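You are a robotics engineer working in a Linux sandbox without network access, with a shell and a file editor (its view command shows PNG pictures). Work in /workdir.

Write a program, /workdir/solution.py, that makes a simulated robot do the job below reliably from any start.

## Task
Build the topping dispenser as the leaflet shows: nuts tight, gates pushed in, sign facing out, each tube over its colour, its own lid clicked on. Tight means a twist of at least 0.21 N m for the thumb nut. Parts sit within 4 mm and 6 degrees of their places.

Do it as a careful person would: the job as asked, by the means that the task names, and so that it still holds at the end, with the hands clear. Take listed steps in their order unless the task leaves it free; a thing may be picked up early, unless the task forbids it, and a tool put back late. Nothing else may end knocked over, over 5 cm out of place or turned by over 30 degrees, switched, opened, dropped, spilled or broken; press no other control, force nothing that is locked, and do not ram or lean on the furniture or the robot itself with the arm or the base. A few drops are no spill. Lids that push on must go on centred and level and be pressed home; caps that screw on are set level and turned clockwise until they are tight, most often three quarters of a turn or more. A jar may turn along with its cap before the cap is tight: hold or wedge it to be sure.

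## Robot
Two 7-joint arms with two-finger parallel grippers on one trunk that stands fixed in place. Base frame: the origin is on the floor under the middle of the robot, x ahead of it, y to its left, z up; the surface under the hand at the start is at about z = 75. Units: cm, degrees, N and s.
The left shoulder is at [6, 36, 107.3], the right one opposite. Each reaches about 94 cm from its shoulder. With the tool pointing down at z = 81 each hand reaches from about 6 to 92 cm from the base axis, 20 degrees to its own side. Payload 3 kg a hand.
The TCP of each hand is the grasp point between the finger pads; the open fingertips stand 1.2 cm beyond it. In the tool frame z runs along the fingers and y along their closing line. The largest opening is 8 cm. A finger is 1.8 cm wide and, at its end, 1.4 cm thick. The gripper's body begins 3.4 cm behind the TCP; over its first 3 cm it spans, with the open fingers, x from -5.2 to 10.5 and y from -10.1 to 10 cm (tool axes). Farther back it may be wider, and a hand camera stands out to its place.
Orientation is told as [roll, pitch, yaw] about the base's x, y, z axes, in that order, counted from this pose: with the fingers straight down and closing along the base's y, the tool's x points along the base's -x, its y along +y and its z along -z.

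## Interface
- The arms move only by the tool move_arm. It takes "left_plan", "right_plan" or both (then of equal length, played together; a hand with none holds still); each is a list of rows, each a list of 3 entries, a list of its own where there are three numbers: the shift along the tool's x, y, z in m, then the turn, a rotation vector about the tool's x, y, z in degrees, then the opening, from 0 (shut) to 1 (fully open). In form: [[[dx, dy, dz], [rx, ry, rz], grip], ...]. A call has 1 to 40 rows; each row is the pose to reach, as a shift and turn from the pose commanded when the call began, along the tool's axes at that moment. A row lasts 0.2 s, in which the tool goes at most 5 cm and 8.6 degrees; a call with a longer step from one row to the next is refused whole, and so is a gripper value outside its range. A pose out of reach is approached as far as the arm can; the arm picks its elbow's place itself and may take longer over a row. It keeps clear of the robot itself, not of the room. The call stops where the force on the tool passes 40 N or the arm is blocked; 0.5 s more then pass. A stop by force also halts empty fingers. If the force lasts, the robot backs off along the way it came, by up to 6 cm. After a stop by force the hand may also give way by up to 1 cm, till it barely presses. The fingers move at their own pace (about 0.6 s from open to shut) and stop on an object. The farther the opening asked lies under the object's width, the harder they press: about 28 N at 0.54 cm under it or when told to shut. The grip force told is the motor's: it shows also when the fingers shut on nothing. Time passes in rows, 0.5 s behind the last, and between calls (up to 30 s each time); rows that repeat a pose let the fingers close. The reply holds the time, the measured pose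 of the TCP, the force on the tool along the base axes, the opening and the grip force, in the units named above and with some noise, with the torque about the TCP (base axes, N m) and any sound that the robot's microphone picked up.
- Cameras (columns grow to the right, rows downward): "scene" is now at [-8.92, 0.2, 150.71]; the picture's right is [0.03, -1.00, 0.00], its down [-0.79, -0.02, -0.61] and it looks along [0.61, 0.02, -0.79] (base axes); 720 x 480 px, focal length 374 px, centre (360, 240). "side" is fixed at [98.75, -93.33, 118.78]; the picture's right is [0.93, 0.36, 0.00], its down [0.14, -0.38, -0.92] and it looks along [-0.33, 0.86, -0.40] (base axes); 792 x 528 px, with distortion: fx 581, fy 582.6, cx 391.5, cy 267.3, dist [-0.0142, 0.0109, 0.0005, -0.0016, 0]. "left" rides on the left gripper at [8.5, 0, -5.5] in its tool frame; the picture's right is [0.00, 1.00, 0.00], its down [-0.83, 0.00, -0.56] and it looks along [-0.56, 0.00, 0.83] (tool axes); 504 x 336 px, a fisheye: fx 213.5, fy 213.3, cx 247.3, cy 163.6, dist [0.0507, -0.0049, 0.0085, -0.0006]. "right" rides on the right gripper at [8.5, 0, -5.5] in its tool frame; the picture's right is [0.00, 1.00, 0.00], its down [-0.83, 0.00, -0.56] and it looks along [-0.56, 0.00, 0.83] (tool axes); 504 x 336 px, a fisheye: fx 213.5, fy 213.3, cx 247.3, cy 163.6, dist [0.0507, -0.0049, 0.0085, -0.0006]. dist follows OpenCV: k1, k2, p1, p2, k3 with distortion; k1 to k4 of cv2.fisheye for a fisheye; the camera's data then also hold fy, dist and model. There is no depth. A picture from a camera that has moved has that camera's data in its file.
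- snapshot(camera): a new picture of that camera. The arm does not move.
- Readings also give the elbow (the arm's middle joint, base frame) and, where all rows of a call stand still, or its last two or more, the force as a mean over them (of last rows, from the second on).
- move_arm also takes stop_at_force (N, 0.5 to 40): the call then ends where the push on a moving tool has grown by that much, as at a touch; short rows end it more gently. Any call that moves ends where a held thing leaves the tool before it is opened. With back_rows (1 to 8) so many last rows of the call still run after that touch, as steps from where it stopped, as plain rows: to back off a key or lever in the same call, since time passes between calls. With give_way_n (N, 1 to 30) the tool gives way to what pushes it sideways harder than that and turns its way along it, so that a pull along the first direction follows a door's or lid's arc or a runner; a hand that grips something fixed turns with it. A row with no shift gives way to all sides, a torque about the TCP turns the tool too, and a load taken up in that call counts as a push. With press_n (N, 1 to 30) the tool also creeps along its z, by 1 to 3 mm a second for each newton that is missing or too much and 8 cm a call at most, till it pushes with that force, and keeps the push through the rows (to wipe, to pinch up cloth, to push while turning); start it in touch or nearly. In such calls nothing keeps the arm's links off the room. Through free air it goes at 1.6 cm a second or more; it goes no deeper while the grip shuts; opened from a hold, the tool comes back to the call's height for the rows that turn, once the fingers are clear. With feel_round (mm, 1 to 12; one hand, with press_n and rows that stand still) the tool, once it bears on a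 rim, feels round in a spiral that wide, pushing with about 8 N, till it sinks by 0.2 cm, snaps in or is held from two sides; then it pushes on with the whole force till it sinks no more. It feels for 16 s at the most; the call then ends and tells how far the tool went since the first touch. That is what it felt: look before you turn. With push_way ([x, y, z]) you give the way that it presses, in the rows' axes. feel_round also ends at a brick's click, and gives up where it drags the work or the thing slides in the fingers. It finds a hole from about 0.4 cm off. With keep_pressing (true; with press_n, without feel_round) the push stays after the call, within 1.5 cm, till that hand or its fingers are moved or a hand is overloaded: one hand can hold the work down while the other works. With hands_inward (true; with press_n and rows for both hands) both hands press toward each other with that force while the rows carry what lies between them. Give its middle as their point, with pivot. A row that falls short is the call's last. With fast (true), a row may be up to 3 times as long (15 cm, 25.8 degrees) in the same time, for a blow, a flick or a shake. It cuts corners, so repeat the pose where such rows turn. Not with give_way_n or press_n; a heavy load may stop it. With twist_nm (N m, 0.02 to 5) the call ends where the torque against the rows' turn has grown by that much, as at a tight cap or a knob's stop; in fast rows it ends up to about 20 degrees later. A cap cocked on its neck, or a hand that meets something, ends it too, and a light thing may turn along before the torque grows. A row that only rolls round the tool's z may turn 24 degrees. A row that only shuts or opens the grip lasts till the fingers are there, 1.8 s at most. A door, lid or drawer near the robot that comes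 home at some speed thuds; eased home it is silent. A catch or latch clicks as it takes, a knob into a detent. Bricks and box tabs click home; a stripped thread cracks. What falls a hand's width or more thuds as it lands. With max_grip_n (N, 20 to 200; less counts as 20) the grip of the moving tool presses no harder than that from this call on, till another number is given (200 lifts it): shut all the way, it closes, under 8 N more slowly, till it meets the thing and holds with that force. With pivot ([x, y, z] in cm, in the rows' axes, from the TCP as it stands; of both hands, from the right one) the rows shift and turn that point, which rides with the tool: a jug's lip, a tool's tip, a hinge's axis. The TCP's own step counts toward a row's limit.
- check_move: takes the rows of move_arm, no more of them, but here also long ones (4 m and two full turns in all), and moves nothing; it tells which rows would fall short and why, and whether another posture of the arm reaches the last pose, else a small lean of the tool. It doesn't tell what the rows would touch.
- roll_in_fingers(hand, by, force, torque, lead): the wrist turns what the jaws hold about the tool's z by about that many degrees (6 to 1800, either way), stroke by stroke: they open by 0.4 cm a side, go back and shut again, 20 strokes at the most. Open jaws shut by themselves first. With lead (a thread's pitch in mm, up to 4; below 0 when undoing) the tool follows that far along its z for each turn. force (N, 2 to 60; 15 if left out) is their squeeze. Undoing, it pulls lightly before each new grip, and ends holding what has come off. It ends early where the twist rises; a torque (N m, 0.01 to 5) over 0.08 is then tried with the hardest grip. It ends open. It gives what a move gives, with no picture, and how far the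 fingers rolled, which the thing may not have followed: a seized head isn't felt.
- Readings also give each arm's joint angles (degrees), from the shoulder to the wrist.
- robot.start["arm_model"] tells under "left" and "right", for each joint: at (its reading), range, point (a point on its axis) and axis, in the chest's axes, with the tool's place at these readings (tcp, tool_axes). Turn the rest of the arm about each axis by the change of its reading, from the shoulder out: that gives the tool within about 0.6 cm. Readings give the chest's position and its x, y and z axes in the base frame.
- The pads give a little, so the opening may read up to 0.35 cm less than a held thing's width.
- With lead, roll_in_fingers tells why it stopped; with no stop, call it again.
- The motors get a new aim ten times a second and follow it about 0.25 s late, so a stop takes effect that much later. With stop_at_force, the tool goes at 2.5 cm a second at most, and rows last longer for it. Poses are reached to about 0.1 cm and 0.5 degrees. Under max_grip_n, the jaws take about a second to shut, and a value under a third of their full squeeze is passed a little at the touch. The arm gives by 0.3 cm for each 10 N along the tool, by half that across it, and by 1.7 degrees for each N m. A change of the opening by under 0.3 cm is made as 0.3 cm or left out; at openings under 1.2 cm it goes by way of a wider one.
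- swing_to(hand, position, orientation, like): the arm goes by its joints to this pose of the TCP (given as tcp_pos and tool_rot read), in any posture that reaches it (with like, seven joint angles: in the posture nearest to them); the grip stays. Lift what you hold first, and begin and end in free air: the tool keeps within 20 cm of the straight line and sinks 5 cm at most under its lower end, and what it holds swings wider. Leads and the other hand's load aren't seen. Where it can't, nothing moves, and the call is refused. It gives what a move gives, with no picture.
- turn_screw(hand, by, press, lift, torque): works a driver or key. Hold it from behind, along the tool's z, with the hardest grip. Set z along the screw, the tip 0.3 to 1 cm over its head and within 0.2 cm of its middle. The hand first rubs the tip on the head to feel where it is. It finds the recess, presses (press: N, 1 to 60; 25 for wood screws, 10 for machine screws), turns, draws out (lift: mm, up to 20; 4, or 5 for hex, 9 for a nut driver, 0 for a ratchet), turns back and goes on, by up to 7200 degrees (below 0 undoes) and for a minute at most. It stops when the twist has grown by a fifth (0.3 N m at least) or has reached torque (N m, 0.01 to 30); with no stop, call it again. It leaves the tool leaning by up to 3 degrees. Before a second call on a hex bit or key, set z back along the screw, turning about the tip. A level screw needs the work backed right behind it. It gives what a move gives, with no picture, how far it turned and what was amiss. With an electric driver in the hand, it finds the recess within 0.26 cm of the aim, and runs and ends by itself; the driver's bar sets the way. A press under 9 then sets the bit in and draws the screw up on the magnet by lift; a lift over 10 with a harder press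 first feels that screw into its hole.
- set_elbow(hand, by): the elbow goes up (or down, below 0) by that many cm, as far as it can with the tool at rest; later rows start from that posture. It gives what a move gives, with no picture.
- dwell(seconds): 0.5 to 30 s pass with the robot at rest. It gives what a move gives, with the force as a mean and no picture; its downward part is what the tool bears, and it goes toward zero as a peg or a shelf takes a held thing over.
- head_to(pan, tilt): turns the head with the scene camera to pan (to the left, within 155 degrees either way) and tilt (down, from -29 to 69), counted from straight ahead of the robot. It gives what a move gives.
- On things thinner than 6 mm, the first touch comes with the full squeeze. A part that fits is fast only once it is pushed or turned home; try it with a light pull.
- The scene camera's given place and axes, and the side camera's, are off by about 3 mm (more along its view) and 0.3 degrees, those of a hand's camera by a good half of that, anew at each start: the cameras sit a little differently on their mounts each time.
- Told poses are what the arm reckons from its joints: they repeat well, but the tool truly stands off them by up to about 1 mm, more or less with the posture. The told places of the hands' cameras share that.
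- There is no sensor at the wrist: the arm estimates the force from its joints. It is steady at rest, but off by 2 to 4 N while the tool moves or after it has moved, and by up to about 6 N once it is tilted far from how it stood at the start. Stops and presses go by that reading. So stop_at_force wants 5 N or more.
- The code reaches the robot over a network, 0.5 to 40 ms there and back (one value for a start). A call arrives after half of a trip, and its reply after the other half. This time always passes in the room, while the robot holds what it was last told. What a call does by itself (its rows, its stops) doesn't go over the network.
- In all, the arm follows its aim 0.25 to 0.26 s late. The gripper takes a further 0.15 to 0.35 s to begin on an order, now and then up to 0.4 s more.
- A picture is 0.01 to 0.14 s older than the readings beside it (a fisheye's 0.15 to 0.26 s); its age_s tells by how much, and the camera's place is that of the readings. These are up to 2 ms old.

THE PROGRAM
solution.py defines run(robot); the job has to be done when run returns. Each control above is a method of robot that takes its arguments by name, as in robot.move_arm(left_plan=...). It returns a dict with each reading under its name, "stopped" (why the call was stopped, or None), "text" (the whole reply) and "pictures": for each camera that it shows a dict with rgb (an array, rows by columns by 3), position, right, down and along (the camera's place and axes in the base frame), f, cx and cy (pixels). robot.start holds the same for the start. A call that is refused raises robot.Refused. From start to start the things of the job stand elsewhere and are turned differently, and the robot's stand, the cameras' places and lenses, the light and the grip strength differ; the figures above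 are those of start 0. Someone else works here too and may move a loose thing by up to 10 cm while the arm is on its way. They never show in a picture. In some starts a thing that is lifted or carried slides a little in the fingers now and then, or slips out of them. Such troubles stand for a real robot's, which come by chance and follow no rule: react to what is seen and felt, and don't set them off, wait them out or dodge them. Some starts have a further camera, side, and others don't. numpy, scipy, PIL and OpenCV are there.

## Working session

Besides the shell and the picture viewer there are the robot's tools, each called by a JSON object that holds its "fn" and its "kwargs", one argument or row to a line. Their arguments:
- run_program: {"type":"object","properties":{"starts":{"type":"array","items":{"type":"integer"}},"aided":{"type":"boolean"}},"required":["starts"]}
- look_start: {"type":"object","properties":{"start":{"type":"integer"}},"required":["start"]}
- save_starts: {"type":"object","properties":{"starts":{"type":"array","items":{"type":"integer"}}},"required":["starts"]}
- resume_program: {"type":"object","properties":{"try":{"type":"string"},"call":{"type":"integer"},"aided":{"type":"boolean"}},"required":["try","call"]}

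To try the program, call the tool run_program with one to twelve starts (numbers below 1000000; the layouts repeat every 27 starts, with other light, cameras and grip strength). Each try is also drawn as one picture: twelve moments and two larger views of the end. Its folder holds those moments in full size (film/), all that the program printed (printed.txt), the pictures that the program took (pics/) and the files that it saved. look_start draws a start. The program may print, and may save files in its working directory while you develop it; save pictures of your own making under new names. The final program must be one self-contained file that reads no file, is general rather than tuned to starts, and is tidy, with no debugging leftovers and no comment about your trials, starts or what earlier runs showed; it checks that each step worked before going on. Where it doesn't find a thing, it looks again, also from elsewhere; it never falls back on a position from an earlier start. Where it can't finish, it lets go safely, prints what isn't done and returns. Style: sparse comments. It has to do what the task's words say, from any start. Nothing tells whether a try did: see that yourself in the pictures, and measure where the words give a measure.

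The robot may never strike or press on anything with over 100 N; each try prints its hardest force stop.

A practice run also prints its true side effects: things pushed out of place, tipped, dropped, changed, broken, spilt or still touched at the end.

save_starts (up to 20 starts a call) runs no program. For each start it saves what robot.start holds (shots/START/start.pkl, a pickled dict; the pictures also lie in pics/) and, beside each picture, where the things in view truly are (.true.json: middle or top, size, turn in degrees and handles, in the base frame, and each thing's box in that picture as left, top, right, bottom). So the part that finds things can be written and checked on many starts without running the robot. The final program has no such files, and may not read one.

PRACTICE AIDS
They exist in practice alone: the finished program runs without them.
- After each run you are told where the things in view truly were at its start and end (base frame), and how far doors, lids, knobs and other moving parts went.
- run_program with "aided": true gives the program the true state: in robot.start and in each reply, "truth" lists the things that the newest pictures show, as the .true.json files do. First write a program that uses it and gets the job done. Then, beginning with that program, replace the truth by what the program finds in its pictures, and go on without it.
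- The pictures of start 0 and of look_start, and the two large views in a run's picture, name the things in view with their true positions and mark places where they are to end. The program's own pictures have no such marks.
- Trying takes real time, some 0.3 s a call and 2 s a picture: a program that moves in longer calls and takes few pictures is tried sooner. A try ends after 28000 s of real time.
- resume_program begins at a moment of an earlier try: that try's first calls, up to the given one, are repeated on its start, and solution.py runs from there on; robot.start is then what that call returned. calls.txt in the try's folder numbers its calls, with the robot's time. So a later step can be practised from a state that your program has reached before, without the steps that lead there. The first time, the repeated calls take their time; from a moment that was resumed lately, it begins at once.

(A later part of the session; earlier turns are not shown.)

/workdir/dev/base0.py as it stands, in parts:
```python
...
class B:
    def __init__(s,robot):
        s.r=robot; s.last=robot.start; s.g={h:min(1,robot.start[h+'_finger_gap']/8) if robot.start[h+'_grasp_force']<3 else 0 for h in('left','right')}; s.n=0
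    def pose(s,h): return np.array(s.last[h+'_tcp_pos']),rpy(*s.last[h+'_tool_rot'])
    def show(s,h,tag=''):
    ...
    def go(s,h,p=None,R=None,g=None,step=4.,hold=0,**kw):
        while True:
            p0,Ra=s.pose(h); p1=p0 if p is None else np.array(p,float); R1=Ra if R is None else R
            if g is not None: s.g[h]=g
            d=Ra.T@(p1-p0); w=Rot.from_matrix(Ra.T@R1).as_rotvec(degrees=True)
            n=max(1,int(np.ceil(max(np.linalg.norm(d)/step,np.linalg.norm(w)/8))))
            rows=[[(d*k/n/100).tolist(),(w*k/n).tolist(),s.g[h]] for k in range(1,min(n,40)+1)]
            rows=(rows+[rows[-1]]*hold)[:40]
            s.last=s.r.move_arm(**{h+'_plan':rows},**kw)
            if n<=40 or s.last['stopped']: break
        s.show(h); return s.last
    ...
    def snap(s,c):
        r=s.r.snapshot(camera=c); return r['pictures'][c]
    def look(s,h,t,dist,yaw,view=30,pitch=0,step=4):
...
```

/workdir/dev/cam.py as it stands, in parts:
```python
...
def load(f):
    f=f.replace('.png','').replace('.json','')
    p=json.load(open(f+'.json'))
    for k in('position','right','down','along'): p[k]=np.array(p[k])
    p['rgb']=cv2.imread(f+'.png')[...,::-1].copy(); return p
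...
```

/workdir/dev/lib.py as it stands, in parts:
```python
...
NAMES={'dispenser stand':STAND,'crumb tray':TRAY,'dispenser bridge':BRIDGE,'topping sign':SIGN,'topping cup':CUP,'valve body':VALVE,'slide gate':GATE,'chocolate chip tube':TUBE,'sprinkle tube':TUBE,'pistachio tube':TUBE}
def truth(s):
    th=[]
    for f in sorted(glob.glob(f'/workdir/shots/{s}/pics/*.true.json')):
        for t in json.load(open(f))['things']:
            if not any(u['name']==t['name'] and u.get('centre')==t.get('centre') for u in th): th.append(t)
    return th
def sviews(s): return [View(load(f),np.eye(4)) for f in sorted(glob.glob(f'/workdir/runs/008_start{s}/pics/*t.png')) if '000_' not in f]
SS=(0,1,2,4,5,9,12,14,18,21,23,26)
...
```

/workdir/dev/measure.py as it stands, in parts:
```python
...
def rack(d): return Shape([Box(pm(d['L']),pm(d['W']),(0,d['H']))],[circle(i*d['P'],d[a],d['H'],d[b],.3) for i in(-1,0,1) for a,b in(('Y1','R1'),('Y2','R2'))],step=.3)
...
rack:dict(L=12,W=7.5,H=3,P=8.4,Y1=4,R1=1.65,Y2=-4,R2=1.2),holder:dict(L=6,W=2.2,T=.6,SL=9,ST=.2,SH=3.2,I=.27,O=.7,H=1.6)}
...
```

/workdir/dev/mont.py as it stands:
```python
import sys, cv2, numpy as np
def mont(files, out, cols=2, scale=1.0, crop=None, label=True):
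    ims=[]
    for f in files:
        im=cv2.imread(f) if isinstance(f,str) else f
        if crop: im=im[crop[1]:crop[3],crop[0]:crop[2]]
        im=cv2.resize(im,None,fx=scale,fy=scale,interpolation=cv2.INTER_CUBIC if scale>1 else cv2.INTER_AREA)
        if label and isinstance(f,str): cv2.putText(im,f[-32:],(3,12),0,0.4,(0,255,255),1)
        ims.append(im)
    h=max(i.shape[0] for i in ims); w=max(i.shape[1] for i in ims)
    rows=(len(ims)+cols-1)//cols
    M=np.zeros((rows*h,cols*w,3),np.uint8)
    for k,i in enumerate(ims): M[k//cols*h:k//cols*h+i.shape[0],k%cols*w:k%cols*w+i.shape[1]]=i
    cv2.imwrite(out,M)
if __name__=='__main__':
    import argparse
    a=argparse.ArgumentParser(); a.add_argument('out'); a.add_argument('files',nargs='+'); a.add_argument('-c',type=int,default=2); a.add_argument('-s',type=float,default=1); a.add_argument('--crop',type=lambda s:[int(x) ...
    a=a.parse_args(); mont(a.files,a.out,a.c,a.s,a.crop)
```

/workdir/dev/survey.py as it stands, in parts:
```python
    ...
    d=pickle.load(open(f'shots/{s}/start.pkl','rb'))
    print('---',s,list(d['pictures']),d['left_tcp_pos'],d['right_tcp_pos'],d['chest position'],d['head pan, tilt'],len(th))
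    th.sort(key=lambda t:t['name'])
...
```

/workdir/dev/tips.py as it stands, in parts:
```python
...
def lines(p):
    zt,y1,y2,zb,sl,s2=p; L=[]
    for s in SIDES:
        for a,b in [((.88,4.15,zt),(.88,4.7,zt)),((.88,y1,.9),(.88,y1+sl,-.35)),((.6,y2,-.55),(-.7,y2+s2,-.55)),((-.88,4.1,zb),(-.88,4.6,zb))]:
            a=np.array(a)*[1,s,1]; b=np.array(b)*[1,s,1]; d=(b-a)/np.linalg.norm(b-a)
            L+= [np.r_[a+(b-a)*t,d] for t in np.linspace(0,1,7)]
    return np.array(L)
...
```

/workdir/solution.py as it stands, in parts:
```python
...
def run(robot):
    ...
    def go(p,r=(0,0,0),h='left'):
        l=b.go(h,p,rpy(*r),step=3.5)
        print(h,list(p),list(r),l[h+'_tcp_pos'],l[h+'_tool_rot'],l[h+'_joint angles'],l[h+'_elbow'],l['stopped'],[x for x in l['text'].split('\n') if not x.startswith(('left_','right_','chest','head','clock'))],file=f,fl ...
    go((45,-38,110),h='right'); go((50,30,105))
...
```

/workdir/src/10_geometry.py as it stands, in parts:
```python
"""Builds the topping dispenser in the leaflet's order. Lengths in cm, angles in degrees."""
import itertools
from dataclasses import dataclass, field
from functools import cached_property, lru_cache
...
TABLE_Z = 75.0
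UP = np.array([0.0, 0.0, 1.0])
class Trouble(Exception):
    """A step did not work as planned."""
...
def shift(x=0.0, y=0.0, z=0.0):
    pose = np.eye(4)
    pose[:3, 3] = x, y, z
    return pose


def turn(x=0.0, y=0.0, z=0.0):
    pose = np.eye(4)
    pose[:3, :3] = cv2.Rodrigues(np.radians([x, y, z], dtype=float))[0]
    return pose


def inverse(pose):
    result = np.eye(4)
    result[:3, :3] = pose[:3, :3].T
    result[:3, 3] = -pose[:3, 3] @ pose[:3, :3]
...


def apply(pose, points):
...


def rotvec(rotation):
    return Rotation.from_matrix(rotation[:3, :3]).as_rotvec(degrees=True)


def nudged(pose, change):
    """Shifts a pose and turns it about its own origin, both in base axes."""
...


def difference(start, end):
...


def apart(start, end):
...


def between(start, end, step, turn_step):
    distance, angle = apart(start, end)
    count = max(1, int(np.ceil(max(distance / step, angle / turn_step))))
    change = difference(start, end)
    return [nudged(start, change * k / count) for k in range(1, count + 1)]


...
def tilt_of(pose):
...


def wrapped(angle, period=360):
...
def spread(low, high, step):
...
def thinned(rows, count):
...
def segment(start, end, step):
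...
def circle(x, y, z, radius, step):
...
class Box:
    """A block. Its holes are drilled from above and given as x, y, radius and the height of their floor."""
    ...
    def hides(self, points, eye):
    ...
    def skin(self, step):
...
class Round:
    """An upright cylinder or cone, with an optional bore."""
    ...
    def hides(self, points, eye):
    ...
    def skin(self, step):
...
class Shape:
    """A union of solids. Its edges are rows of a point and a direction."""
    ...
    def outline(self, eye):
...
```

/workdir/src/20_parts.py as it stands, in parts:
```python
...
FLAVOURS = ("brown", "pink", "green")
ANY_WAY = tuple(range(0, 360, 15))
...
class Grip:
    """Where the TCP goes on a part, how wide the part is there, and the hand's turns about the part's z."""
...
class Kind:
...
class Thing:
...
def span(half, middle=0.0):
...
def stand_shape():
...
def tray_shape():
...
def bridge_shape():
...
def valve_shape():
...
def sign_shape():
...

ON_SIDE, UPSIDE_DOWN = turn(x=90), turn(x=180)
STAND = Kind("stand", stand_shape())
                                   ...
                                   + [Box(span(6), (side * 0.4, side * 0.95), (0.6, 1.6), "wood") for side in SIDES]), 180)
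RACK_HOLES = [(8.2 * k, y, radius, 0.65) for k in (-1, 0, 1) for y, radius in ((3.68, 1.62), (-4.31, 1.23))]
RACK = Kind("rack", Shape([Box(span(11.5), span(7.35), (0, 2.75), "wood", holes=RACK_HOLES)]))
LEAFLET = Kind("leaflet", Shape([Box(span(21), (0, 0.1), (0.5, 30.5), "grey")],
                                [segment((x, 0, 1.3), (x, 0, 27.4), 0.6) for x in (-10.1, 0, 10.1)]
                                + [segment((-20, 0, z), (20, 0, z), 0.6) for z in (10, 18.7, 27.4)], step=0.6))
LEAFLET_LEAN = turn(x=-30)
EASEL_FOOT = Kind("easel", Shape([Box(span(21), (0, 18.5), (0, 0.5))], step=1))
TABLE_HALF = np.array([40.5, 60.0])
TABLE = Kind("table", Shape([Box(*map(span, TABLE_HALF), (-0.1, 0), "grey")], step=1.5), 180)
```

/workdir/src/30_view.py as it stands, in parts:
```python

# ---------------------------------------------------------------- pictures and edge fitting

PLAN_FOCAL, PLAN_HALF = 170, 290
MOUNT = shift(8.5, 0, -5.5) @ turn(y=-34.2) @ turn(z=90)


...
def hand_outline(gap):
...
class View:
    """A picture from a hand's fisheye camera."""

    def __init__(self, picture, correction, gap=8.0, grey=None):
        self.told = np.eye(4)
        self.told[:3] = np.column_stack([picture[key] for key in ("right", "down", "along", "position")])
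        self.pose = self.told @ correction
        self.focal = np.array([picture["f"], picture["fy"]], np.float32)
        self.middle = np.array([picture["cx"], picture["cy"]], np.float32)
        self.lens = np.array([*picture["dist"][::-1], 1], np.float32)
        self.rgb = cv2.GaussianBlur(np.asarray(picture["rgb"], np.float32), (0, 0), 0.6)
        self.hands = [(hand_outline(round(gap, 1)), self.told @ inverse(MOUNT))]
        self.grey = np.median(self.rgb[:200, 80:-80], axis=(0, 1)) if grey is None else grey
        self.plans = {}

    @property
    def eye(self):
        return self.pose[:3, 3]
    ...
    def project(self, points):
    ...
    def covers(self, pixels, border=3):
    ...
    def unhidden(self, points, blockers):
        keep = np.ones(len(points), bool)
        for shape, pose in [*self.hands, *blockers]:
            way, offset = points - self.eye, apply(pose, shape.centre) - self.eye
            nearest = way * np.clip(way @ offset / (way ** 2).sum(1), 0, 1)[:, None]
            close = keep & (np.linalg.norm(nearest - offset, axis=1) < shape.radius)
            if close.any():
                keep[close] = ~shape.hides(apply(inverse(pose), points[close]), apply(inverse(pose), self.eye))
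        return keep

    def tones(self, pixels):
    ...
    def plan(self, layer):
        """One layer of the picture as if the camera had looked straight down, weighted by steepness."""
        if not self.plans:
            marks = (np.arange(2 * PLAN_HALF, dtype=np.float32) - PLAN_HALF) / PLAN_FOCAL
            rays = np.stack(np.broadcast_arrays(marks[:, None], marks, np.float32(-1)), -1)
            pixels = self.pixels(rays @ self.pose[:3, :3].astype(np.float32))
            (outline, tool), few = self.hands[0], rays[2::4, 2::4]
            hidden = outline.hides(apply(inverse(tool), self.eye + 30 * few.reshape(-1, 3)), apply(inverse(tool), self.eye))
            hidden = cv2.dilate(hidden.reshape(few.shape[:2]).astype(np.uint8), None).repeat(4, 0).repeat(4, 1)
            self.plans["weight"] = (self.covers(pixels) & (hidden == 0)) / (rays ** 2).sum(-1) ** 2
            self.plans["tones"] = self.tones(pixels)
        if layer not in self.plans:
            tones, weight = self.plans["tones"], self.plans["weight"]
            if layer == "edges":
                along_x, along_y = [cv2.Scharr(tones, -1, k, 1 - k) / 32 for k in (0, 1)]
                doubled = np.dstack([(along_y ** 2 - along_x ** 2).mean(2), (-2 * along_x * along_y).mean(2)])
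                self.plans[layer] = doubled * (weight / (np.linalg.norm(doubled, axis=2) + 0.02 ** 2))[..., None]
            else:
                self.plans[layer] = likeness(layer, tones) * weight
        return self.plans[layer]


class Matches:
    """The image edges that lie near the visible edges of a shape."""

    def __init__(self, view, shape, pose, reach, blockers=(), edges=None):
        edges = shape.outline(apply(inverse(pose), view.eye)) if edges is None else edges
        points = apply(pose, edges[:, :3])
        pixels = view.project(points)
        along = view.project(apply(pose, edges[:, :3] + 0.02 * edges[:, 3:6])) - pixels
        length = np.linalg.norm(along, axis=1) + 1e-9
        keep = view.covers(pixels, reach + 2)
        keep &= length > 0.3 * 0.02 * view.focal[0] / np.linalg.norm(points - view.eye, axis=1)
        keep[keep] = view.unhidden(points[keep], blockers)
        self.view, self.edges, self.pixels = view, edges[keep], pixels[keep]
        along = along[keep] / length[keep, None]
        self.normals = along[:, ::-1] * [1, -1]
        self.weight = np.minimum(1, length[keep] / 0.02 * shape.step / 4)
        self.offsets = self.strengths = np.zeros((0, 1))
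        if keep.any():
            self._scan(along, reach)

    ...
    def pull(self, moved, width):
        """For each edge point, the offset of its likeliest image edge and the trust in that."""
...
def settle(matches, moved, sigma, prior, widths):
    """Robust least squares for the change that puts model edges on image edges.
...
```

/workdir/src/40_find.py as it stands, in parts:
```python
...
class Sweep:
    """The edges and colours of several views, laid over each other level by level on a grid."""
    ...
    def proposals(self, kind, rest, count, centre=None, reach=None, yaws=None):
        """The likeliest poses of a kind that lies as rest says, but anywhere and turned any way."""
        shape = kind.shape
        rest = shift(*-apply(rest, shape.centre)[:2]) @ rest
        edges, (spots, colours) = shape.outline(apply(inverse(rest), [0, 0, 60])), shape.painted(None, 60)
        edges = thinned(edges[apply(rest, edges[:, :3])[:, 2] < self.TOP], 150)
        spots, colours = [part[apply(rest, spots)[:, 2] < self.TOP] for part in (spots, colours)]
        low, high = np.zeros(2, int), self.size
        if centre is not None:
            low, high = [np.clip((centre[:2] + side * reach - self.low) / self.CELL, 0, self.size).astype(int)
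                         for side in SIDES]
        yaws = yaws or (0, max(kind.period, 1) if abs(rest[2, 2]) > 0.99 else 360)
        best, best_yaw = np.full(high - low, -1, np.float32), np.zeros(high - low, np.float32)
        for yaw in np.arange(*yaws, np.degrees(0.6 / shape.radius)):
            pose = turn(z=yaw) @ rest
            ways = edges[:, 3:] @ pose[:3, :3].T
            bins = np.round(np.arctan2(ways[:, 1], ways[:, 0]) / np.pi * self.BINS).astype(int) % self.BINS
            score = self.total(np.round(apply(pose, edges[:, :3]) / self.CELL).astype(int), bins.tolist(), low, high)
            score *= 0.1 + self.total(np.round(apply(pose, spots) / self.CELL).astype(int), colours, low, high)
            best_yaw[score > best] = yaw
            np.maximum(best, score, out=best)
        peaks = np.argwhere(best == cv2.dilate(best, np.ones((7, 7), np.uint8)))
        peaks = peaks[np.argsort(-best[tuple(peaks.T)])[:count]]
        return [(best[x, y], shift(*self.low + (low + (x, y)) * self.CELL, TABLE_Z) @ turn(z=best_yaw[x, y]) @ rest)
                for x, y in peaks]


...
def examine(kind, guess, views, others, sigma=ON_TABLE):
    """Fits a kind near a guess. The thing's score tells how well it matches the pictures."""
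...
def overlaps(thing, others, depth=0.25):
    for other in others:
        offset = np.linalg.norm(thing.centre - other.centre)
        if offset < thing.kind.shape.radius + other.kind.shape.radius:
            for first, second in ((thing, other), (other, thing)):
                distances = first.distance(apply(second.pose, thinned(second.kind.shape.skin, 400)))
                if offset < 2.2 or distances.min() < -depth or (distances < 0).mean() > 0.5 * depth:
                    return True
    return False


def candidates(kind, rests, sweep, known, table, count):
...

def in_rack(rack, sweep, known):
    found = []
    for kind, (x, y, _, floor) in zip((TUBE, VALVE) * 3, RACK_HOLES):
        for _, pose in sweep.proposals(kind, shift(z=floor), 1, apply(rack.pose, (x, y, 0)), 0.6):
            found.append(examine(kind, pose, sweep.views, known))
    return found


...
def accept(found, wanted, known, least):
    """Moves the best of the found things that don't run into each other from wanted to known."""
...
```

```bash
cd /workdir && python - <<'EOF'
s=open('/workdir/src/30_view.py').read()
s=s.replace('''MOUNT = shift(8.5, 0, -5.5) @ turn(y=-34.2) @ turn(z=90)
''','')
a=s.index('    def __init__(self, picture, correction'); b=s.index('        self.focal')
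s=s[:a]+'''    def __init__(self, picture, tool, mount, gap, grey=None):
        self.tool, self.pose, self.hand = tool, tool @ mount, hand_outline(round(gap, 1))
'''+s[b:]
s=s.replace('''        self.hands = [(hand_outline(round(gap, 1)), self.told @ inverse(MOUNT))]
''','')
s=s.replace('''        self.plans = {}

    @property
    def eye''','''        self.carried = []
        self.plans = {}

    def in_tool_frame(self):
        view = copy.copy(self)
        view.tool, view.pose, view.carried = np.eye(4), inverse(self.tool) @ self.pose, []
        return view

    @property
    def eye''')
s=s.replace("[*self.hands, *blockers]","[(self.hand, self.tool), *self.carried, *blockers]")
s=s.replace('''            (outline, tool), few = self.hands[0], rays[2::4, 2::4]
            hidden = outline.hides(apply(inverse(tool), self.eye + 30 * few.reshape(-1, 3)), apply(inverse(tool), self.eye))
''','''            few = rays[2::4, 2::4]
            hidden = ~self.unhidden(self.eye + 30 * few.reshape(-1, 3), [])
''')
s+='''

def fingertip_edges(gap):
    """The sharp edges of the black pads, in the tool frame."""
    ends = [((0.88, 0.15, 1.0), (0.88, 0.7, 1.0)), ((0.88, 0.917, 0.9), (0.88, 0.933, -0.35)),
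            ((0.6, 0.771, -0.55), (-0.7, 0.765, -0.55)), ((-0.88, 0.1, -0.48), (-0.88, 0.6, -0.48))]
    return np.vstack([segment(*(np.array(pair) + (0, gap / 2, 0)) * (1, side, 1), 0.1)
                      for side in SIDES for pair in ends])


def mount_error(views, gap):
    """How far off their true place the fingertips appear in the views, in the tool frame."""
    views, edges, pads = [view.in_tool_frame() for view in views], fingertip_edges(gap), Shape([], step=0.2)

    def moved(change):
        return [match.across(match.view.project(match.edges[:, :3] + error + change)) for match in matches]

    def trust(change):
        return sum(match.pull(part, 1.2)[1].sum() for match, part in zip(matches, moved(change)))

    error = np.zeros(3)
    matches = [Matches(view, pads, np.eye(4), 16, edges=edges) for view in views]
    marks = spread(-0.6, 0.6, 0.06)
    error = np.array(max(itertools.product((-0.2, 0, 0.2), marks, marks), key=trust))
    for _ in range(2):
        matches = [Matches(view, pads, shift(*error), 4, edges=edges) for view in views]
        error = error + settle(matches, moved, np.full(3, 0.2), -error, [1.5, 1])
    return error
'''
open('/workdir/src/30_view.py','w').write(s)

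s=open('/workdir/src/10_geometry.py').read()
s=s.replace("import itertools\n","import copy\nimport heapq\nimport itertools\n")
s=s.replace('''def between(start, end, step, turn_step):
    distance, angle = apart(start, end)
    count = max(1, int(np.ceil(max(distance / step, angle / turn_step))))
    change = difference(start, end)
''','''def between(start, end, step, turn_step, long_way=False):
    change = difference(start, end)
    if long_way:
        change[3:] -= 360 * unit(change[3:])
    count = max(1, int(np.ceil(max(np.linalg.norm(change[:3]) / step, np.linalg.norm(change[3:]) / turn_step))))
''')
s=s.replace('''def rotvec(''','''def unit(vector):
    return vector / (np.linalg.norm(vector) + 1e-12)


def raised(pose, height):
    return shift(z=height) @ pose


def rotvec(''')
open('/workdir/src/10_geometry.py','w').write(s)

s=open('/workdir/src/20_parts.py').read()
a=s.index('ON_SIDE, UPSIDE'); b=s.index('RACK_HOLES =')
s=s[:a]+'''def cup_shape():
    return Shape([Round((0, 0.33), 2.45), Round((0.33, 3.15), 2.45, "grey", bore=2.16)], step=0.2)


def gate_shape():
    return Shape([Box(span(1.39), (-1.85, 3.18), (0, 0.73), "orange"),
                  Box(span(1.34), (-3.18, -1.85), (0, 2.53), "orange")], step=0.2)


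def tube_shape():
    return Shape([Round((0, 1.9), 1.5, "filled"), Round((1.9, 3.2), (1.5, 2.5), "filled"),
                  Round((3.2, 7.5), 2.5, "filled"), Round((7.5, 9.2), 2.5)], step=0.2)


def holder_shape():
    rails = [Box(span(6), (side * 0.4, side * 0.95), (0.6, 1.6), "wood") for side in SIDES]
    return Shape([Box(span(6), span(2.24), (0, 0.6), "wood")] + rails)


def round_grips(width, *heights):
    return tuple(Grip((0, 0, z), width, ANY_WAY, 0.3 * k) for k, z in enumerate(heights))


ON_SIDE, UPSIDE_DOWN = turn(x=90), turn(x=180)
ACROSS = (90, 270)
STAND = Kind("stand", stand_shape())
TRAY = Kind("crumb tray", tray_shape(), 180, tuple(Grip((0, side * 3.65, 1.95), 0.3) for side in SIDES))
BRIDGE = Kind("bridge", bridge_shape(), 180, (Grip((0, 0, 1.4), 5.6), Grip((0, 0, 1.7), 5.6, cost=0.5)))
CUP = Kind("cup", cup_shape(), 0, round_grips(4.9, 2.95, 3.25, 2.0), (ON_SIDE, UPSIDE_DOWN))
NUT = Kind("thumb nut", Shape([Round((0, 1.37), 1.47, "black", bore=0.39)], step=0.2), 0,
           round_grips(2.95, 1.45, 1.75), (ON_SIDE,))
VALVE = Kind("valve body", valve_shape(), 180,
             round_grips(4.1, 5.45, 5.75) + (Grip((0, 0, 4.0), 4.8, ACROSS, 0.2), Grip((0, 0, 3.7), 5.0, cost=0.4)),
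             tuple(turn(*axis) for tilt in (56, 90, 103) for axis in ((tilt, 0), (0, tilt))) + (UPSIDE_DOWN,))
GATE = Kind("slide gate", gate_shape(), 360,
            (Grip((0, -2.9, 2.0), 2.7, ACROSS), Grip((0, -2.5, 1.9), 2.7, ACROSS, 0.3),
             Grip((0, -3.4, 2.0), 2.7, ACROSS, 1.5), Grip((0, -2.52, 2.4), 1.35, cost=0.5)),
            (turn(y=90), turn(y=-90), turn(x=90), turn(x=-160)))
TUBE = Kind("tube", tube_shape(), 0, round_grips(5.0, 7.4, 8.4), (ON_SIDE,))
LIDS = [Kind(f"{colour} lid", Shape([Round((0, 1.4), 2.75, colour)], step=0.2), 0,
             round_grips(5.5, 1.45, 1.75), (ON_SIDE,)) for colour in FLAVOURS]
SIGN = Kind("sign", sign_shape(), 360, (Grip((0, 0, 2.6), 0.4),), (turn(x=90), turn(x=-90)))
HOLDER = Kind("sign holder", holder_shape(), 180)
'''+s[b:]
s+='''WALL = Kind("wall", Shape([Box(span(150), (0, 40), (0, 100))], step=10))
'''
open('/workdir/src/20_parts.py','w').write(s)

s=open('/workdir/src/40_find.py').read()
s=s.replace('''    for kind, (x, y, _, floor) in zip((TUBE, VALVE) * 3, RACK_HOLES):
        for _, pose in sweep.proposals(kind, shift(z=floor), 1, apply(rack.pose, (x, y, 0)), 0.6):''','''    for kind, (x, y, _, floor) in itertools.product(kinds & {TUBE, VALVE}, RACK_HOLES):
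        for _, pose in sweep.proposals(kind, shift(z=floor), 1, apply(rack.pose, (x, y, 0)), 1):''').replace("def in_rack(rack,","def in_rack(kinds, rack,")
s=s.replace('''    for other in others:
        offset = np.linalg.norm(thing.centre''','''    for other in others:
        if other.kind in (RACK, HOLDER) and thing.pose[2, 3] > TABLE_Z + 0.4 and tilt_of(thing.pose) < 5:
            continue
        offset = np.linalg.norm(thing.centre''')
s=s.replace('''        yaws = yaws or''','''            if (low == high).any():
                return []
        yaws = yaws or''')
open('/workdir/src/40_find.py','w').write(s)
EOF
cat > src/45_bench.py <<'EOF'


LARGE = (STAND, RACK, BRIDGE, HOLDER, TRAY)
SMALL = (*LIDS, *(TUBE, GATE, CUP, VALVE) * 3, NUT, NUT)
SURE, POSSIBLE = 0.42, 0.22


class Bench:
    """What stands where on the table."""

    def __init__(self, views):
        self.area = (15, -95), (118, 95)
        sweep = Sweep(views, *self.area)
        self.table = Thing(TABLE, sweep.proposals(TABLE, np.eye(4), 1, yaws=(-20, 20))[0][1])
        leaflet = max(candidates(LEAFLET, [LEAFLET_LEAN], sweep, [], self.table, 8), key=lambda thing: thing.score)
        ends = [self.table.pose @ turn(z=yaw) @ shift(y=TABLE_HALF[1]) for yaw in (0, 180)]
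        self.things = [leaflet, Thing(EASEL_FOOT, leaflet.pose @ inverse(LEAFLET_LEAN))]
        self.wall = Thing(WALL, min(ends, key=lambda end: self.clutter(end, views)))

    def clutter(self, end, views):
        """How much is to be seen beyond an end of the table. A wall shows nothing."""
        x, z = np.meshgrid(spread(-38, 38, 0.5), spread(11, 20, 3))
        points = apply(end, np.dstack([x, 0 * x, z]))
        changes = []
        for view in views:
            pixels = view.project(points)
            seen = view.covers(pixels, 8) & view.unhidden(points.reshape(-1, 3), self.blockers()).reshape(x.shape)
            seen = cv2.erode(seen.astype(np.uint8), np.ones((1, 9), np.uint8)) > 0
            changes.extend(np.abs(np.diff(view.tones(pixels).mean(2)))[seen[:, 1:]] > 0.08)
        return np.mean(changes)

    def blockers(self, *ignored):
        return [(thing.kind.shape, thing.pose) for thing in self.others(*ignored)]

    def others(self, *ignored):
        return [thing for thing in self.things if thing not in ignored]

    def every(self, *kinds):
        return [thing for thing in self.things if thing.kind in kinds]

    def the(self, kind):
        return self.every(kind)[0]

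    def search(self, wanted, views, known, area=None):
        """Looks for the wanted kinds (with repeats) between the known things. Returns what it found."""
        area, wanted, count, known = area or self.area, list(wanted), len(known), list(known)

        def gather(kinds, sweep, tipped=False):
            return [thing for kind in dict.fromkeys(kinds) for thing in candidates(
                kind, [np.eye(4), *map(kind.resting, kind.tipped * tipped)], sweep, known, self.table,
                2 + 2 * wanted.count(kind))]

        sweep = Sweep(views, *area, [thing for thing in known if thing.kind not in (RACK, HOLDER)])
        for kind in [kind for kind in LARGE if kind in wanted]:
            accept(gather([kind], sweep), wanted, known, POSSIBLE)
        racked = [thing for rack in known if rack.kind is RACK for thing in in_rack(set(wanted), rack, sweep, known)]
        for tipped, least in ((False, SURE), (True, POSSIBLE)):
            if wanted:
                accept(racked + gather(wanted, Sweep(views, *area, known), tipped), wanted, known, least)
        return known[count:]
EOF
cat > src/50_arm.py <<'EOF'


# ---------------------------------------------------------------- arms

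FINGERS_DOWN = np.diag([-1.0, 1.0, -1.0, 1.0])
UPPER_ARM, FOREARM, FOREARM_KINK = 32.66, 39.28, np.radians(12.1)
WRIST_OFFSET, FLANGE_TO_TCP = 8.8, 21.0
FULLY_OPEN = 8.0


def pointing_down(position, yaw=0.0, pitch=0.0, roll=0.0):
    return shift(*position) @ turn(z=yaw) @ turn(y=pitch) @ turn(x=roll) @ FINGERS_DOWN


def lean_of(tool):
    return 180 - tilt_of(tool)


def balls(points, radius):
    return np.column_stack([points, np.full(len(points), radius)])


@lru_cache(maxsize=None)
def hand_balls(gap):
    """The hand and the last link as balls (x, y, z, radius) in the tool frame."""
    body = [Box(span(2.2), span(10), (-5, -3.5)), Box(span(2.9), span(10), (-10.5, -5.5)),
            Box((-5.1, -3), span(1.5), (-7.7, -4.1)), Box((7.5, 10.4), span(1.4), (-8, -4.7)),
            Box((3, 8), span(1), (-10, -7.5))]
    parts = [balls(solid.skin(1.0), 0.3) for solid in body]
    for side in SIDES:
        for thickness, z in ((1.4, (-0.9, 1.2)), (1.9, (-1.9, -1.3)), (2.5, (-3.4, -2.2))):
            parts.append(balls(Box(span(0.9), (side * gap / 2, side * (gap / 2 + thickness)), z).skin(0.5), 0))
    parts += [balls([(0, 0, z) for z in (-13, -17, -21, -25)], 5), balls(circle(0, 0, -12.3, 7, 2)[:, :3], 2.2)]
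    return np.vstack(parts)


class Hand:
    """One arm: its readings, what it holds and where it can go."""

    def __init__(self, rig, name):
        self.rig, self.name = rig, name
        self.side = 1 if name == "left" else -1
        self.shoulder = np.array(rig.reply["chest position"]) + (6, 36 * self.side, 0)
        self.rest = pointing_down((46, 37 * self.side, 112))
        self.opening = FULLY_OPEN
        picture, told = rig.reply["pictures"][name], np.eye(4)
        told[:3] = np.column_stack([picture[key] for key in ("right", "down", "along", "position")])
        self.mount = inverse(self.pose) @ told
        self.grey = self.load = self.hold = None

    def reading(self, key):
        return np.array(self.rig.reply[f"{self.name}_{key}"], float)

    @property
    def pose(self):
        roll, pitch, yaw = self.reading("tool_rot")
        return pointing_down(self.reading("tcp_pos"), yaw, pitch, roll)

    @property
    def gap(self):
        return float(self.reading("finger_gap"))

    def posture(self, pose):
        """The joint angles with the elbow up, the slack to their limits, the elbow and the wrist."""
        along = pose[:3, 2]
        flange = pose[:3, 3] - FLANGE_TO_TCP * along
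        crank = unit((flange - self.shoulder) * (1, 1, 0))
        for _ in range(3):
            offset = flange - WRIST_OFFSET * crank - self.shoulder
            reach, out = np.linalg.norm(offset), unit(offset * (1, 1, 0))
            corner = np.arccos(np.clip((FOREARM ** 2 + reach ** 2 - UPPER_ARM ** 2) / (2 * FOREARM * reach), -1, 1))
            dip = corner - np.arcsin(offset[2] / reach)
            bend = np.arctan2(-along[2], along @ out) - dip - FOREARM_KINK
            slope = dip + FOREARM_KINK + min(bend - 0.2, 0)
            forearm = np.cos(slope) * out - np.sin(slope) * UP
            crank = unit(forearm - along * (forearm @ along))
        wrist = self.shoulder + offset
        elbow = wrist + FOREARM * (np.sin(dip) * UP - np.cos(dip) * out)
        left = np.array([-out[1], out[0], 0])
        lift = np.degrees(np.arctan2((elbow - self.shoulder) @ out, elbow[2] - self.shoulder[2])) - 14.6
        twist = np.degrees(np.arctan2(along @ left, -along @ (np.sin(slope) * out + np.cos(slope) * UP)))
        roll = np.degrees(np.arctan2(-crank @ pose[:3, 1], -crank @ pose[:3, 0]))
        joints = [-self.side * np.degrees(np.arctan2(out[1], out[0])), lift, 0, 90 + np.degrees(slope) - lift,
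                  -self.side * twist, np.degrees(np.arccos(forearm @ along)), wrapped(self.side * roll + 45) - 45]
        slack = min(71.7 - reach, reach - 23.5, (np.degrees(bend) - 10) / 3, (80 - abs(twist)) / 5,
                    (140 - joints[5]) / 3, (154 - abs(joints[6] + 45)) / 4)
        return joints, slack, elbow, wrist

    def slack(self, pose):
        return self.posture(pose)[1]

    def balls(self, pose, gap):
        _, _, elbow, wrist = self.posture(pose)
        inward = self.side * unit(np.cross(wrist - self.shoulder, UP))
        line = np.linspace(wrist, elbow, 9)
        hand = hand_balls(round(gap, 1)).copy()
        hand[:, :3] = apply(pose, hand[:, :3])
        return np.vstack([hand, balls(line, 6.8), balls(line[:5] + 7.5 * inward, 5.8)])


class Rig:
    """The robot: its plain moves, its pictures and its ways round the things on the bench."""

    def __init__(self, robot):
        self.robot, self.reply = robot, dict(robot.start)
        self.hands = [Hand(self, "left"), Hand(self, "right")]
        self.bench = None

    def other(self, hand):
        return self.hands[hand is self.hands[0]]

    def call(self, control, **arguments):
        try:
            reply = getattr(self.robot, control)(**arguments)
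        except self.robot.Refused as refusal:
            raise Trouble(f"{control} was refused: {refusal}") from None
        self.reply.update(reply)
        for hand in self.hands:
            if hand.load:
                hand.load.pose = hand.pose @ hand.hold
        return reply

    def plans(self, paths):
        length, plans = max(map(len, paths.values())), {}
        for hand, path in paths.items():
            back = inverse(hand.pose)
            steps = [back @ path[min(k, len(path) - 1)] for k in range(length)]
            plans[f"{hand.name}_plan"] = [[(step[:3, 3] / 100).tolist(), rotvec(step).tolist(),
                                           float(np.clip(hand.opening / FULLY_OPEN, 0, 1))] for step in steps]
        return plans

    def play(self, paths, **options):
        """Runs the hands along their paths. Tells whether a touch that was asked for has ended the move."""
        for first in range(0, max(map(len, paths.values())), 40):
            part = {hand: path[first:first + 40] or [hand.pose] for hand, path in paths.items()}
            reply = self.call("move_arm", **self.plans(part), **options)
            stopped = reply["stopped"]
            if "out of reach" in reply["text"]:
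                raise Trouble("a pose was out of reach")
            if stopped and (not options or "left the tool" in stopped):
                raise Trouble(f"a move was stopped: {stopped}")
            if stopped:
                return True
        return False

    def move(self, hand, goal, step=2.5, **options):
        return self.play({hand: between(hand.pose, goal, step, 7)}, **options)

    def settle_at(self, hand, goal):
        """Moves to a pose and corrects what the arm falls short of it."""
        for _ in range(3):
            self.move(hand, goal)
            distance, angle = apart(hand.pose, goal)
            if distance < 0.04 and angle < 0.2:
                break

    def set_jaws(self, hand, opening):
        hand.opening = min(opening, FULLY_OPEN)
        self.play({hand: [hand.pose] * 3})

    def look(self, hand):
        picture = self.call("snapshot", camera=hand.name)["pictures"][hand.name]
        view = View(picture, hand.pose, hand.mount, hand.gap, hand.grey)
        view.carried = [(hand.load.kind.shape, hand.load.pose)] if hand.load else []
        return view

    def room(self, hand, pose, gap, cargo=None, ignored=(), things=None):
        """The least distance between the arm and all else. Cargo is the held thing's points in the tool frame."""
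        own = hand.balls(pose, gap)
        least = min((own[:, 2] - own[:, 3]).min() - TABLE_Z, 3)
        if cargo is not None:
            own = np.vstack([own, balls(apply(pose, cargo), 0)])
        for thing in [self.bench.wall, *(self.bench.things if things is None else things)]:
            if thing not in ignored:
                offsets = own[:, :3] - thing.centre
                near = own[np.einsum("ij,ij->i", offsets, offsets) < (thing.kind.shape.radius + own[:, 3] + 3) ** 2]
                if len(near):
                    least = min(least, (thing.distance(near[:, :3]) - near[:, 3]).min())
        return least

    def arms_apart(self, poses):
        first, second = [np.vstack([own[:-40:20] + (0, 0, 0, 1.5), own[-40:]])
                         for own in (hand.balls(pose, FULLY_OPEN) for hand, pose in poses.items())]
        return (np.linalg.norm(first[:, None, :3] - second[:, :3], axis=2) - first[:, 3:] - second[:, 3]).min()

    def route(self, hand, start, goal, gap, cargo=None):
        """A way up, across and down that keeps clear of everything, or None."""
        other, ignored = self.other(hand), [hand.load]

        def room(pose):
            return min(self.room(hand, pose, gap, cargo, ignored), self.arms_apart({hand: pose, other: other.pose}))

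        hanging = 1.5 if cargo is None else np.linalg.norm(cargo, axis=1).max().clip(1.5, 9)
        lowest = max(start[2, 3], goal[2, 3], TABLE_Z + 12 + hanging)
        for height, detour, long_way in itertools.product(lowest + np.array([0, 5, 10, 16, 22]), (0, 1), (0, 1)):
            ends = [raised(pose, height - pose[2, 3]) for pose in (start, goal)]
            across = between(*ends, 2.8 if detour else 3.8, 7.5, long_way)
            if detour:
                bulge = (*hand.shoulder[:2] * 0.6 + (56, 0), height) - across[len(across) // 2][:3, 3]
                across += [across[-1]] * int(np.linalg.norm(bulge) * 2 - len(across))
                across = [shift(*bulge * np.sin(np.pi * k / len(across))) @ pose for k, pose in enumerate(across, 1)]
            up, down = between(start, ends[0], 3.5, 7), between(ends[1], goal, 3, 7)
            least_slack = min(0, hand.slack(start) - 0.2, hand.slack(goal) - 0.2)
            if all(hand.slack(pose) > least_slack for pose in up + across + down):
                needs = [(across, min(1.5, *map(room, ends))), (up, min(0.5, room(start))), (down, min(0.5, room(goal)))]
                if all(room(pose) > need - 0.3 for poses, need in needs for pose in poses):
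                    return up + across + down
        return None

    def travel(self, hand, goal):
        cargo = apply(hand.hold, thinned(hand.load.kind.shape.skin, 300)) if hand.load else None
        path = self.route(hand, hand.pose, goal, max(hand.gap, hand.opening), cargo)
        if path is None:
            raise Trouble(f"the {hand.name} hand has no free way")
        self.play({hand: path})

    def park(self, hand):
        if max(apart(hand.pose, hand.rest)) > 3:
            self.travel(hand, hand.rest)
        for control, arguments in (("set_elbow", {"by": 15}),
                                   ("swing_to", {"position": hand.rest[:3, 3].tolist(), "orientation": [0, 0, 0],
                                                 "like": [float(angle) for angle in hand.posture(hand.rest)[0]]})):
            if np.abs(hand.reading("joint angles") - hand.posture(hand.pose)[0]).max() > 15:
                self.call(control, hand=hand.name, **arguments)

    def make_ready(self, hand):
        """Gets the other arm out of the way, and straightens this one if its elbow has wandered."""
        self.park(self.other(hand))
        if abs(hand.reading("joint angles")[2]) > 35:
            self.park(hand)
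EOF
python - <<'EOF'
s=open('/workdir/dev/lib.py').read()
a=s.index('def sviews'); b=s.index('SS=')
s=s[:a]+'''MOUNT=shift(8.5,0,-5.5)@turn(y=-34.2)@turn(z=90)
def fview(f,gap=8.):
    p=load(f); told=np.eye(4); told[:3]=np.column_stack([p[k] for k in("right","down","along","position")])
    m=shift(*([-.11,-.03,.03] if 'left' in f else [.04,.02,.06]))@MOUNT
    v=View(p,told@inverse(m),m,gap); v.name=f; return v
def sviews(s):
    vs=[fview(f) for f in sorted(glob.glob(f'/workdir/runs/008_start{s}/pics/*t.png')) if '000_' not in f]
    for h in('left','right'):
        own=[v for v in vs if h in v.name]; e=mount_error(own,8.); g=np.median([v.grey for v in own],0)
        for v in own: v.pose=v.tool@shift(*-e)@inverse(v.tool)@v.pose; v.grey=g
    return vs
'''+s[b:]
open('/workdir/dev/lib.py','w').write(s)
EOF
cat > dev/d1.py <<'EOF'
exec(open('dev/lib.py').read())
import pickle
cv2.setNumThreads(1)
for s in map(int,sys.argv[1:]):
    t0=time.time(); vs=sviews(s); T=truth(s); b=Bench(vs)
    def d(t):
        c=t.centre; hit=[u for u in T if NAMES[u['name']] is t.kind and np.hypot(*(c[:2]-u['centre'][:2]))<1.2]
        if hit: E.append(c[:2]-hit[0]['centre'][:2])
        return '' if t.score>.42 and (hit or t.kind not in NAMES.values()) else f"{t.kind.name[:4]}{100*t.score:.0f}"+('*' if hit else f"({c[0]:.0f},{c[1]:.0f})")+('T%d'%tilt_of(t.pose) if tilt_of(t.pose)>1 else '')+' '
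    cl=[b.clutter(b.table.pose@turn(z=y)@shift(y=60),vs) for y in(0,180)]
    F=b.search(LARGE+SMALL,vs,b.things); E=[]
    print(s,np.array(cl)*100,len(F),''.join(map(d,F)),np.mean(E,0),np.abs(E).max(0),'%.0fs'%(time.time()-t0))
EOF
export OMP_NUM_THREADS=1; python dev/d1.py 0 1 2 4 5 9 > /tmp/a.txt & python dev/d1.py 12 14 18 21 23 26; wait; cat /tmp/a.txt
cat > /tmp/t.py <<'EOF'
exec(open('dev/lib.py').read())
import pickle,re
class R: start=pickle.load(open('shots/0/start.pkl','rb'))
rig=Rig(R)
for l in open('runs/008_start0/log.txt').read().split('\n')[:34][4::3]:
    a=[eval(x) for x in re.findall(r'\[[-\d., ]+\]',l)]; h=rig.hands[l[0]=='r']; j,s,_,_=h.posture(pointing_down(a[1],*a[2][::-1])); print(l[0],a[3],np.array(j).round(0),round(s,1))
for h,p in((1,(85.3,-40.13,99.95)),(0,(27,28,100))): print(rig.hands[h].posture(pointing_down(p))[:2])
EOF
python /tmp/t.py
```

```text
12 [0.   1.36] 22 sign36(56,-21)  [-0.17 -0.39] [0.54 0.81] 22s
14 [0.   2.09] 22 rack41(55,40) tube38*  [0.06 0.04] [0.22 0.26] 19s
18 [0.   2.35] 22 tube38*  [-0.02 -0.12] [0.18 0.27] 20s
21 [0.   2.01] 22 sign38(65,-27)  [-0.17 -0.46] [0.52 0.67] 24s
23 [2.71 0.  ] 22  [-0.29  0.13] [0.44 0.51] 19s
26 [0.   0.79] 22 sign40(66,-33) tube39*  [ 0.21 -0.2 ] [0.42 0.37] 18s
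0 [0.  0.4] 22 sign41(59,-32) tube38*  [-0.16 -0.13] [0.32 0.25] 23s
1 [0.11 3.41] 22 sign41(62,-19) tube41* tube38*  [-0.07 -0.26] [0.46 0.45] 20s
2 [0.   1.68] 22 sign28(73,-29) slid41* slid29*  [-0.17 -0.  ] [0.58 0.17] 26s
4 [3.68 0.  ] 22 tube42*  [0.02 0.1 ] [0.13 0.37] 21s
5 [0.   1.27] 22 tube42* slid38* tube35*  [0.   0.05] [0.16 0.27] 22s
9 [3.44 0.  ] 22 sign41(65,7)  [-0.11 -0.01] [0.2  0.21] 18s
l [16.2, 24.6, 5.5, 84.8, -2.5, 70.7, 22.0] [21. 24.  0. 85. -0. 71. 21.] 8.6
r [-1.7, 7.8, -0.3, 106.3, -0.5, 80.9, -1.9] [ -2.   8.   0. 106.  -1.  81.  -2.] 15.9
l [0.5, -21.8, -3.0, 139.0, -1.7, 82.8, -1.6] [ -3. -22.   0. 139.  -1.  83.  -3.] 15.8
r [1.8, -21.8, -4.1, 139.0, -2.0, 82.7, -1.0] [ -3. -22.   0. 138.  -1.  83.  -2.] 15.8
r [17.8, 24.6, 23.9, 85.5, -10.0, 72.0, -47.0] [ 37.  23.   0.  85.   0.  72. -53.] 8.9
r [-12.6, 2.8, 29.7, 114.0, -1.6, 63.7, -82.3] [ 17.   2.   0. 114.   0.  64. -83.] 16.0
r [95.0, 41.9, -94.8, 111.5, 43.0, 77.3, 117.1] [  16.    2.    0.  114.    0.   64. -213.] -3.6
r [114.6, 51.3, -145.8, 154.1, 27.3, 73.7, -50.7] [-26. -43.   0. 155.   0.  67. -26.] 8.3
r [38.1, 28.7, -48.4, 100.8, 24.1, 61.5, -18.6] [ -4.  20.   0. 101.   0.  58.  -4.] 14.4
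r [20.4, 12.9, -15.6, 111.9, 6.4, 95.7, 2.4] [  6.  13.   0. 111.   4.  96.   5.] 14.7
([np.float64(-2.9741054068957142), np.float64(62.833635403583294), 0, np.float64(29.66121954198406), np.float64(0.0), np.float64(87.50514505443265), np.float64(-2.974105406895717)], np.float64(-0.21618457166833593))
([np.float64(20.830628298225303), np.float64(-64.2878787168994), 0, np.float64(177.2756304384587), np.float64(-0.0), np.float64(67.0122482784407), np.float64(20.830628298225292)], np.float64(-4.140350932387683))
```

```bash
cd /workdir && python - <<'EOF'
s=open('/workdir/src/30_view.py').read()
a=s.index('def mount_error')
s=s[:a]+'''def remount(views, correction):
    for view in views:
        view.pose, view.plans = view.pose @ correction, {}


def align_with_fingertips(views):
    """Shifts the camera of some open-handed views so that the fingertips appear where they are."""
    matches = [Matches(view.in_tool_frame(), PADS, np.eye(4), 16, edges=PADS.lines[0]) for view in views]

    def trust(error):
        return sum(match.pull(match.across(match.view.project(match.edges[:, :3] + error)), 1.2)[1].sum()
                   for match in matches)

    marks = spread(-0.6, 0.6, 0.06)
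    error = np.array(max(itertools.product((-0.2, 0, 0.2), marks, marks), key=trust))
    remount(views, shift(*-error @ matches[0].view.pose[:3, :3]))


def calibrate(views, things):
    """Corrects the camera of some open-handed views so that they agree on the things and on the fingertips."""
    poses = [thing.pose for thing in things]
    sigma = np.r_[[0.15] * 3, [0.4] * 3, [0.5, 0.5, 0.03, 0, 0, 2] * len(things)]
    for widths in ([3, 2], [2, 1.4], [1.2, 1]):
        matches = [(None, Matches(view, PADS, view.tool, 5, edges=PADS.lines[0])) for view in views]
        for k, (thing, pose) in enumerate(zip(things, poses)):
            blockers = [(other.kind.shape, other.pose) for other in things if other is not thing]
            matches += [(k, Matches(view, thing.kind.shape, pose, 6, blockers)) for view in views
                        if np.linalg.norm(view.eye - thing.centre) < 55 and thing.kind.shape.radius < 19]

        def moved(change):
            changes, result = change.reshape(-1, 6), []
            for k, match in matches:
                if changes[0].any() or k is not None and changes[k + 1].any():
                    camera = match.view.pose @ nudged(np.eye(4), changes[0])
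                    place = match.view.tool if k is None else nudged(poses[k], changes[k + 1])
                    result.append(match.across(match.view.pixels(apply(inverse(camera) @ place, match.edges[:, :3]))))
                else:
                    result.append(np.zeros(len(match.pixels)))
            return result

        best = settle([match for _, match in matches], moved, sigma, 0 * sigma, widths).reshape(-1, 6)
        remount(views, nudged(np.eye(4), best[0]))
        poses = list(map(nudged, poses, best[1:]))
'''
a=s.index('def fingertip_edges'); b=s.index('def remount')
s=s[:a]+s[b:]
s=s.replace('''@lru_cache(maxsize=None)
def hand_outline''','''def fingertip_edges():
    """The sharp edges of the open hand's black pads, in the tool frame."""
    ends = [((0.88, 4.15, 1.0), (0.88, 4.7, 1.0)), ((0.88, 4.917, 0.9), (0.88, 4.933, -0.35)),
            ((0.6, 4.771, -0.55), (-0.7, 4.765, -0.55)), ((-0.88, 4.1, -0.48), (-0.88, 4.6, -0.48))]
    return np.vstack([segment(*np.array(pair) * (1, side, 1), 0.1) for side in SIDES for pair in ends])


PADS = Shape([], [fingertip_edges()], step=0.2)


@lru_cache(maxsize=None)
def hand_outline''')
s=s.replace(", edges=PADS.lines[0]","").replace("blockers=(), edges=None):\n        edges = shape.outline(apply(inverse(pose), view.eye)) if edges is None else edges","blockers=()):\n        edges = PADS.lines[0] if shape is PADS else shape.outline(apply(inverse(pose), view.eye))")
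s=s.replace("        keep[keep] = view.unhidden(points[keep], blockers)","        if shape is not PADS:\n            keep[keep] = view.unhidden(points[keep], blockers)")
open('/workdir/src/30_view.py','w').write(s)

s=open('/workdir/src/50_arm.py').read()
a=s.index('    def room(self'); b=s.index('    def arms_apart')
s=s[:a]+'''    def rooms(self, hand, pose, gap, cargo=None, ignored=(), things=None):
        """The arm's distances, up to 3 cm, from the table and from each thing. Those of the fingers count threefold.

        Cargo is the held thing's points in the tool frame.
        """
        own = hand.balls(pose, gap)
        rooms = [3, 6 * ((own[:, 2] - own[:, 3]).min() - TABLE_Z)]
        if cargo is not None:
            own = np.vstack([own, balls(apply(pose, cargo), 0.01)])
        for thing in [self.bench.wall, *(self.bench.things if things is None else things)]:
            if thing not in ignored:
                offsets = own[:, :3] - thing.centre
                near = own[np.einsum("ij,ij->i", offsets, offsets) < (thing.kind.shape.radius + own[:, 3] + 3) ** 2]
                if len(near):
                    rooms.append(((thing.distance(near[:, :3]) - near[:, 3]) * np.where(near[:, 3], 1, 3)).min())
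        return np.array(rooms)

'''+s[b:]
s=s.replace("min(self.room(hand, pose, gap, cargo, ignored), self","min(*self.rooms(hand, pose, gap, cargo, ignored), self")
open('/workdir/src/50_arm.py','w').write(s)
s=open('/workdir/dev/lib.py').read()
s=s.replace("e=mount_error(own,8.);","align_with_fingertips(own);").replace("v.pose=v.tool@shift(*-e)@inverse(v.tool)@v.pose; ","")
open('/workdir/dev/lib.py','w').write(s)
s=open('/workdir/dev/d1.py').read()
s+='''    for h in('left','right'):
        own=[v for v in vs if h in v.name]; calibrate(own,F); print('   ',difference(np.eye(4),inverse(MOUNT)@inverse(own[0].tool)@own[0].pose),end='')
    F=[examine(t.kind,t.pose,vs,[u for u in F+b.things if u is not t]) for t in F]; E=[]; list(map(d,F)); print(np.mean(E,0),np.abs(E).max(0),'%.0fs'%(time.time()-t0))
'''
open('/workdir/dev/d1.py','w').write(s)
EOF
export OMP_NUM_THREADS=1; python dev/d1.py 0 21  > /tmp/a.txt & python dev/d1.py 12 23; wait; cat /tmp/a.txt
```

```text
12 [0.   1.48] 22 sign37(56,-21)  [-0.18 -0.19] [0.32 0.45] 23s
    [ 0.2  -0.04 -0.25 -0.13  0.07  0.01]    [ 0.09  0.1   0.01  0.   -0.23  0.25][-0.16 -0.15] [0.36 0.33] 27s
23 [2.81 0.  ] 22  [-0.22  0.1 ] [0.33 0.32] 18s
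    [ 0.17 -0.01  0.08 -0.28 -0.17 -0.04]    [ 0.02  0.01 -0.05 -0.34 -0.13 -0.01][-0.01 -0.03] [0.12 0.11] 22s
0 [0.  0.7] 22 tube39*  [-0.13 -0.06] [0.25 0.2 ] 23s
    [ 0.02  0.03 -0.03 -0.21  0.01  0.07]    [ 0.12  0.02 -0.04 -0.09 -0.18  0.09][-0.05 -0.09] [0.14 0.19] 28s
21 [0.   2.22] 22 sign39(65,-27)  [-0.04 -0.23] [0.24 0.48] 21s
    [ 0.2   0.18 -0.08  0.19  0.13  0.24]    [ 0.14  0.13 -0.08 -0.04 -0.16  0.16][-0.14 -0.15] [0.47 0.33] 25s
```

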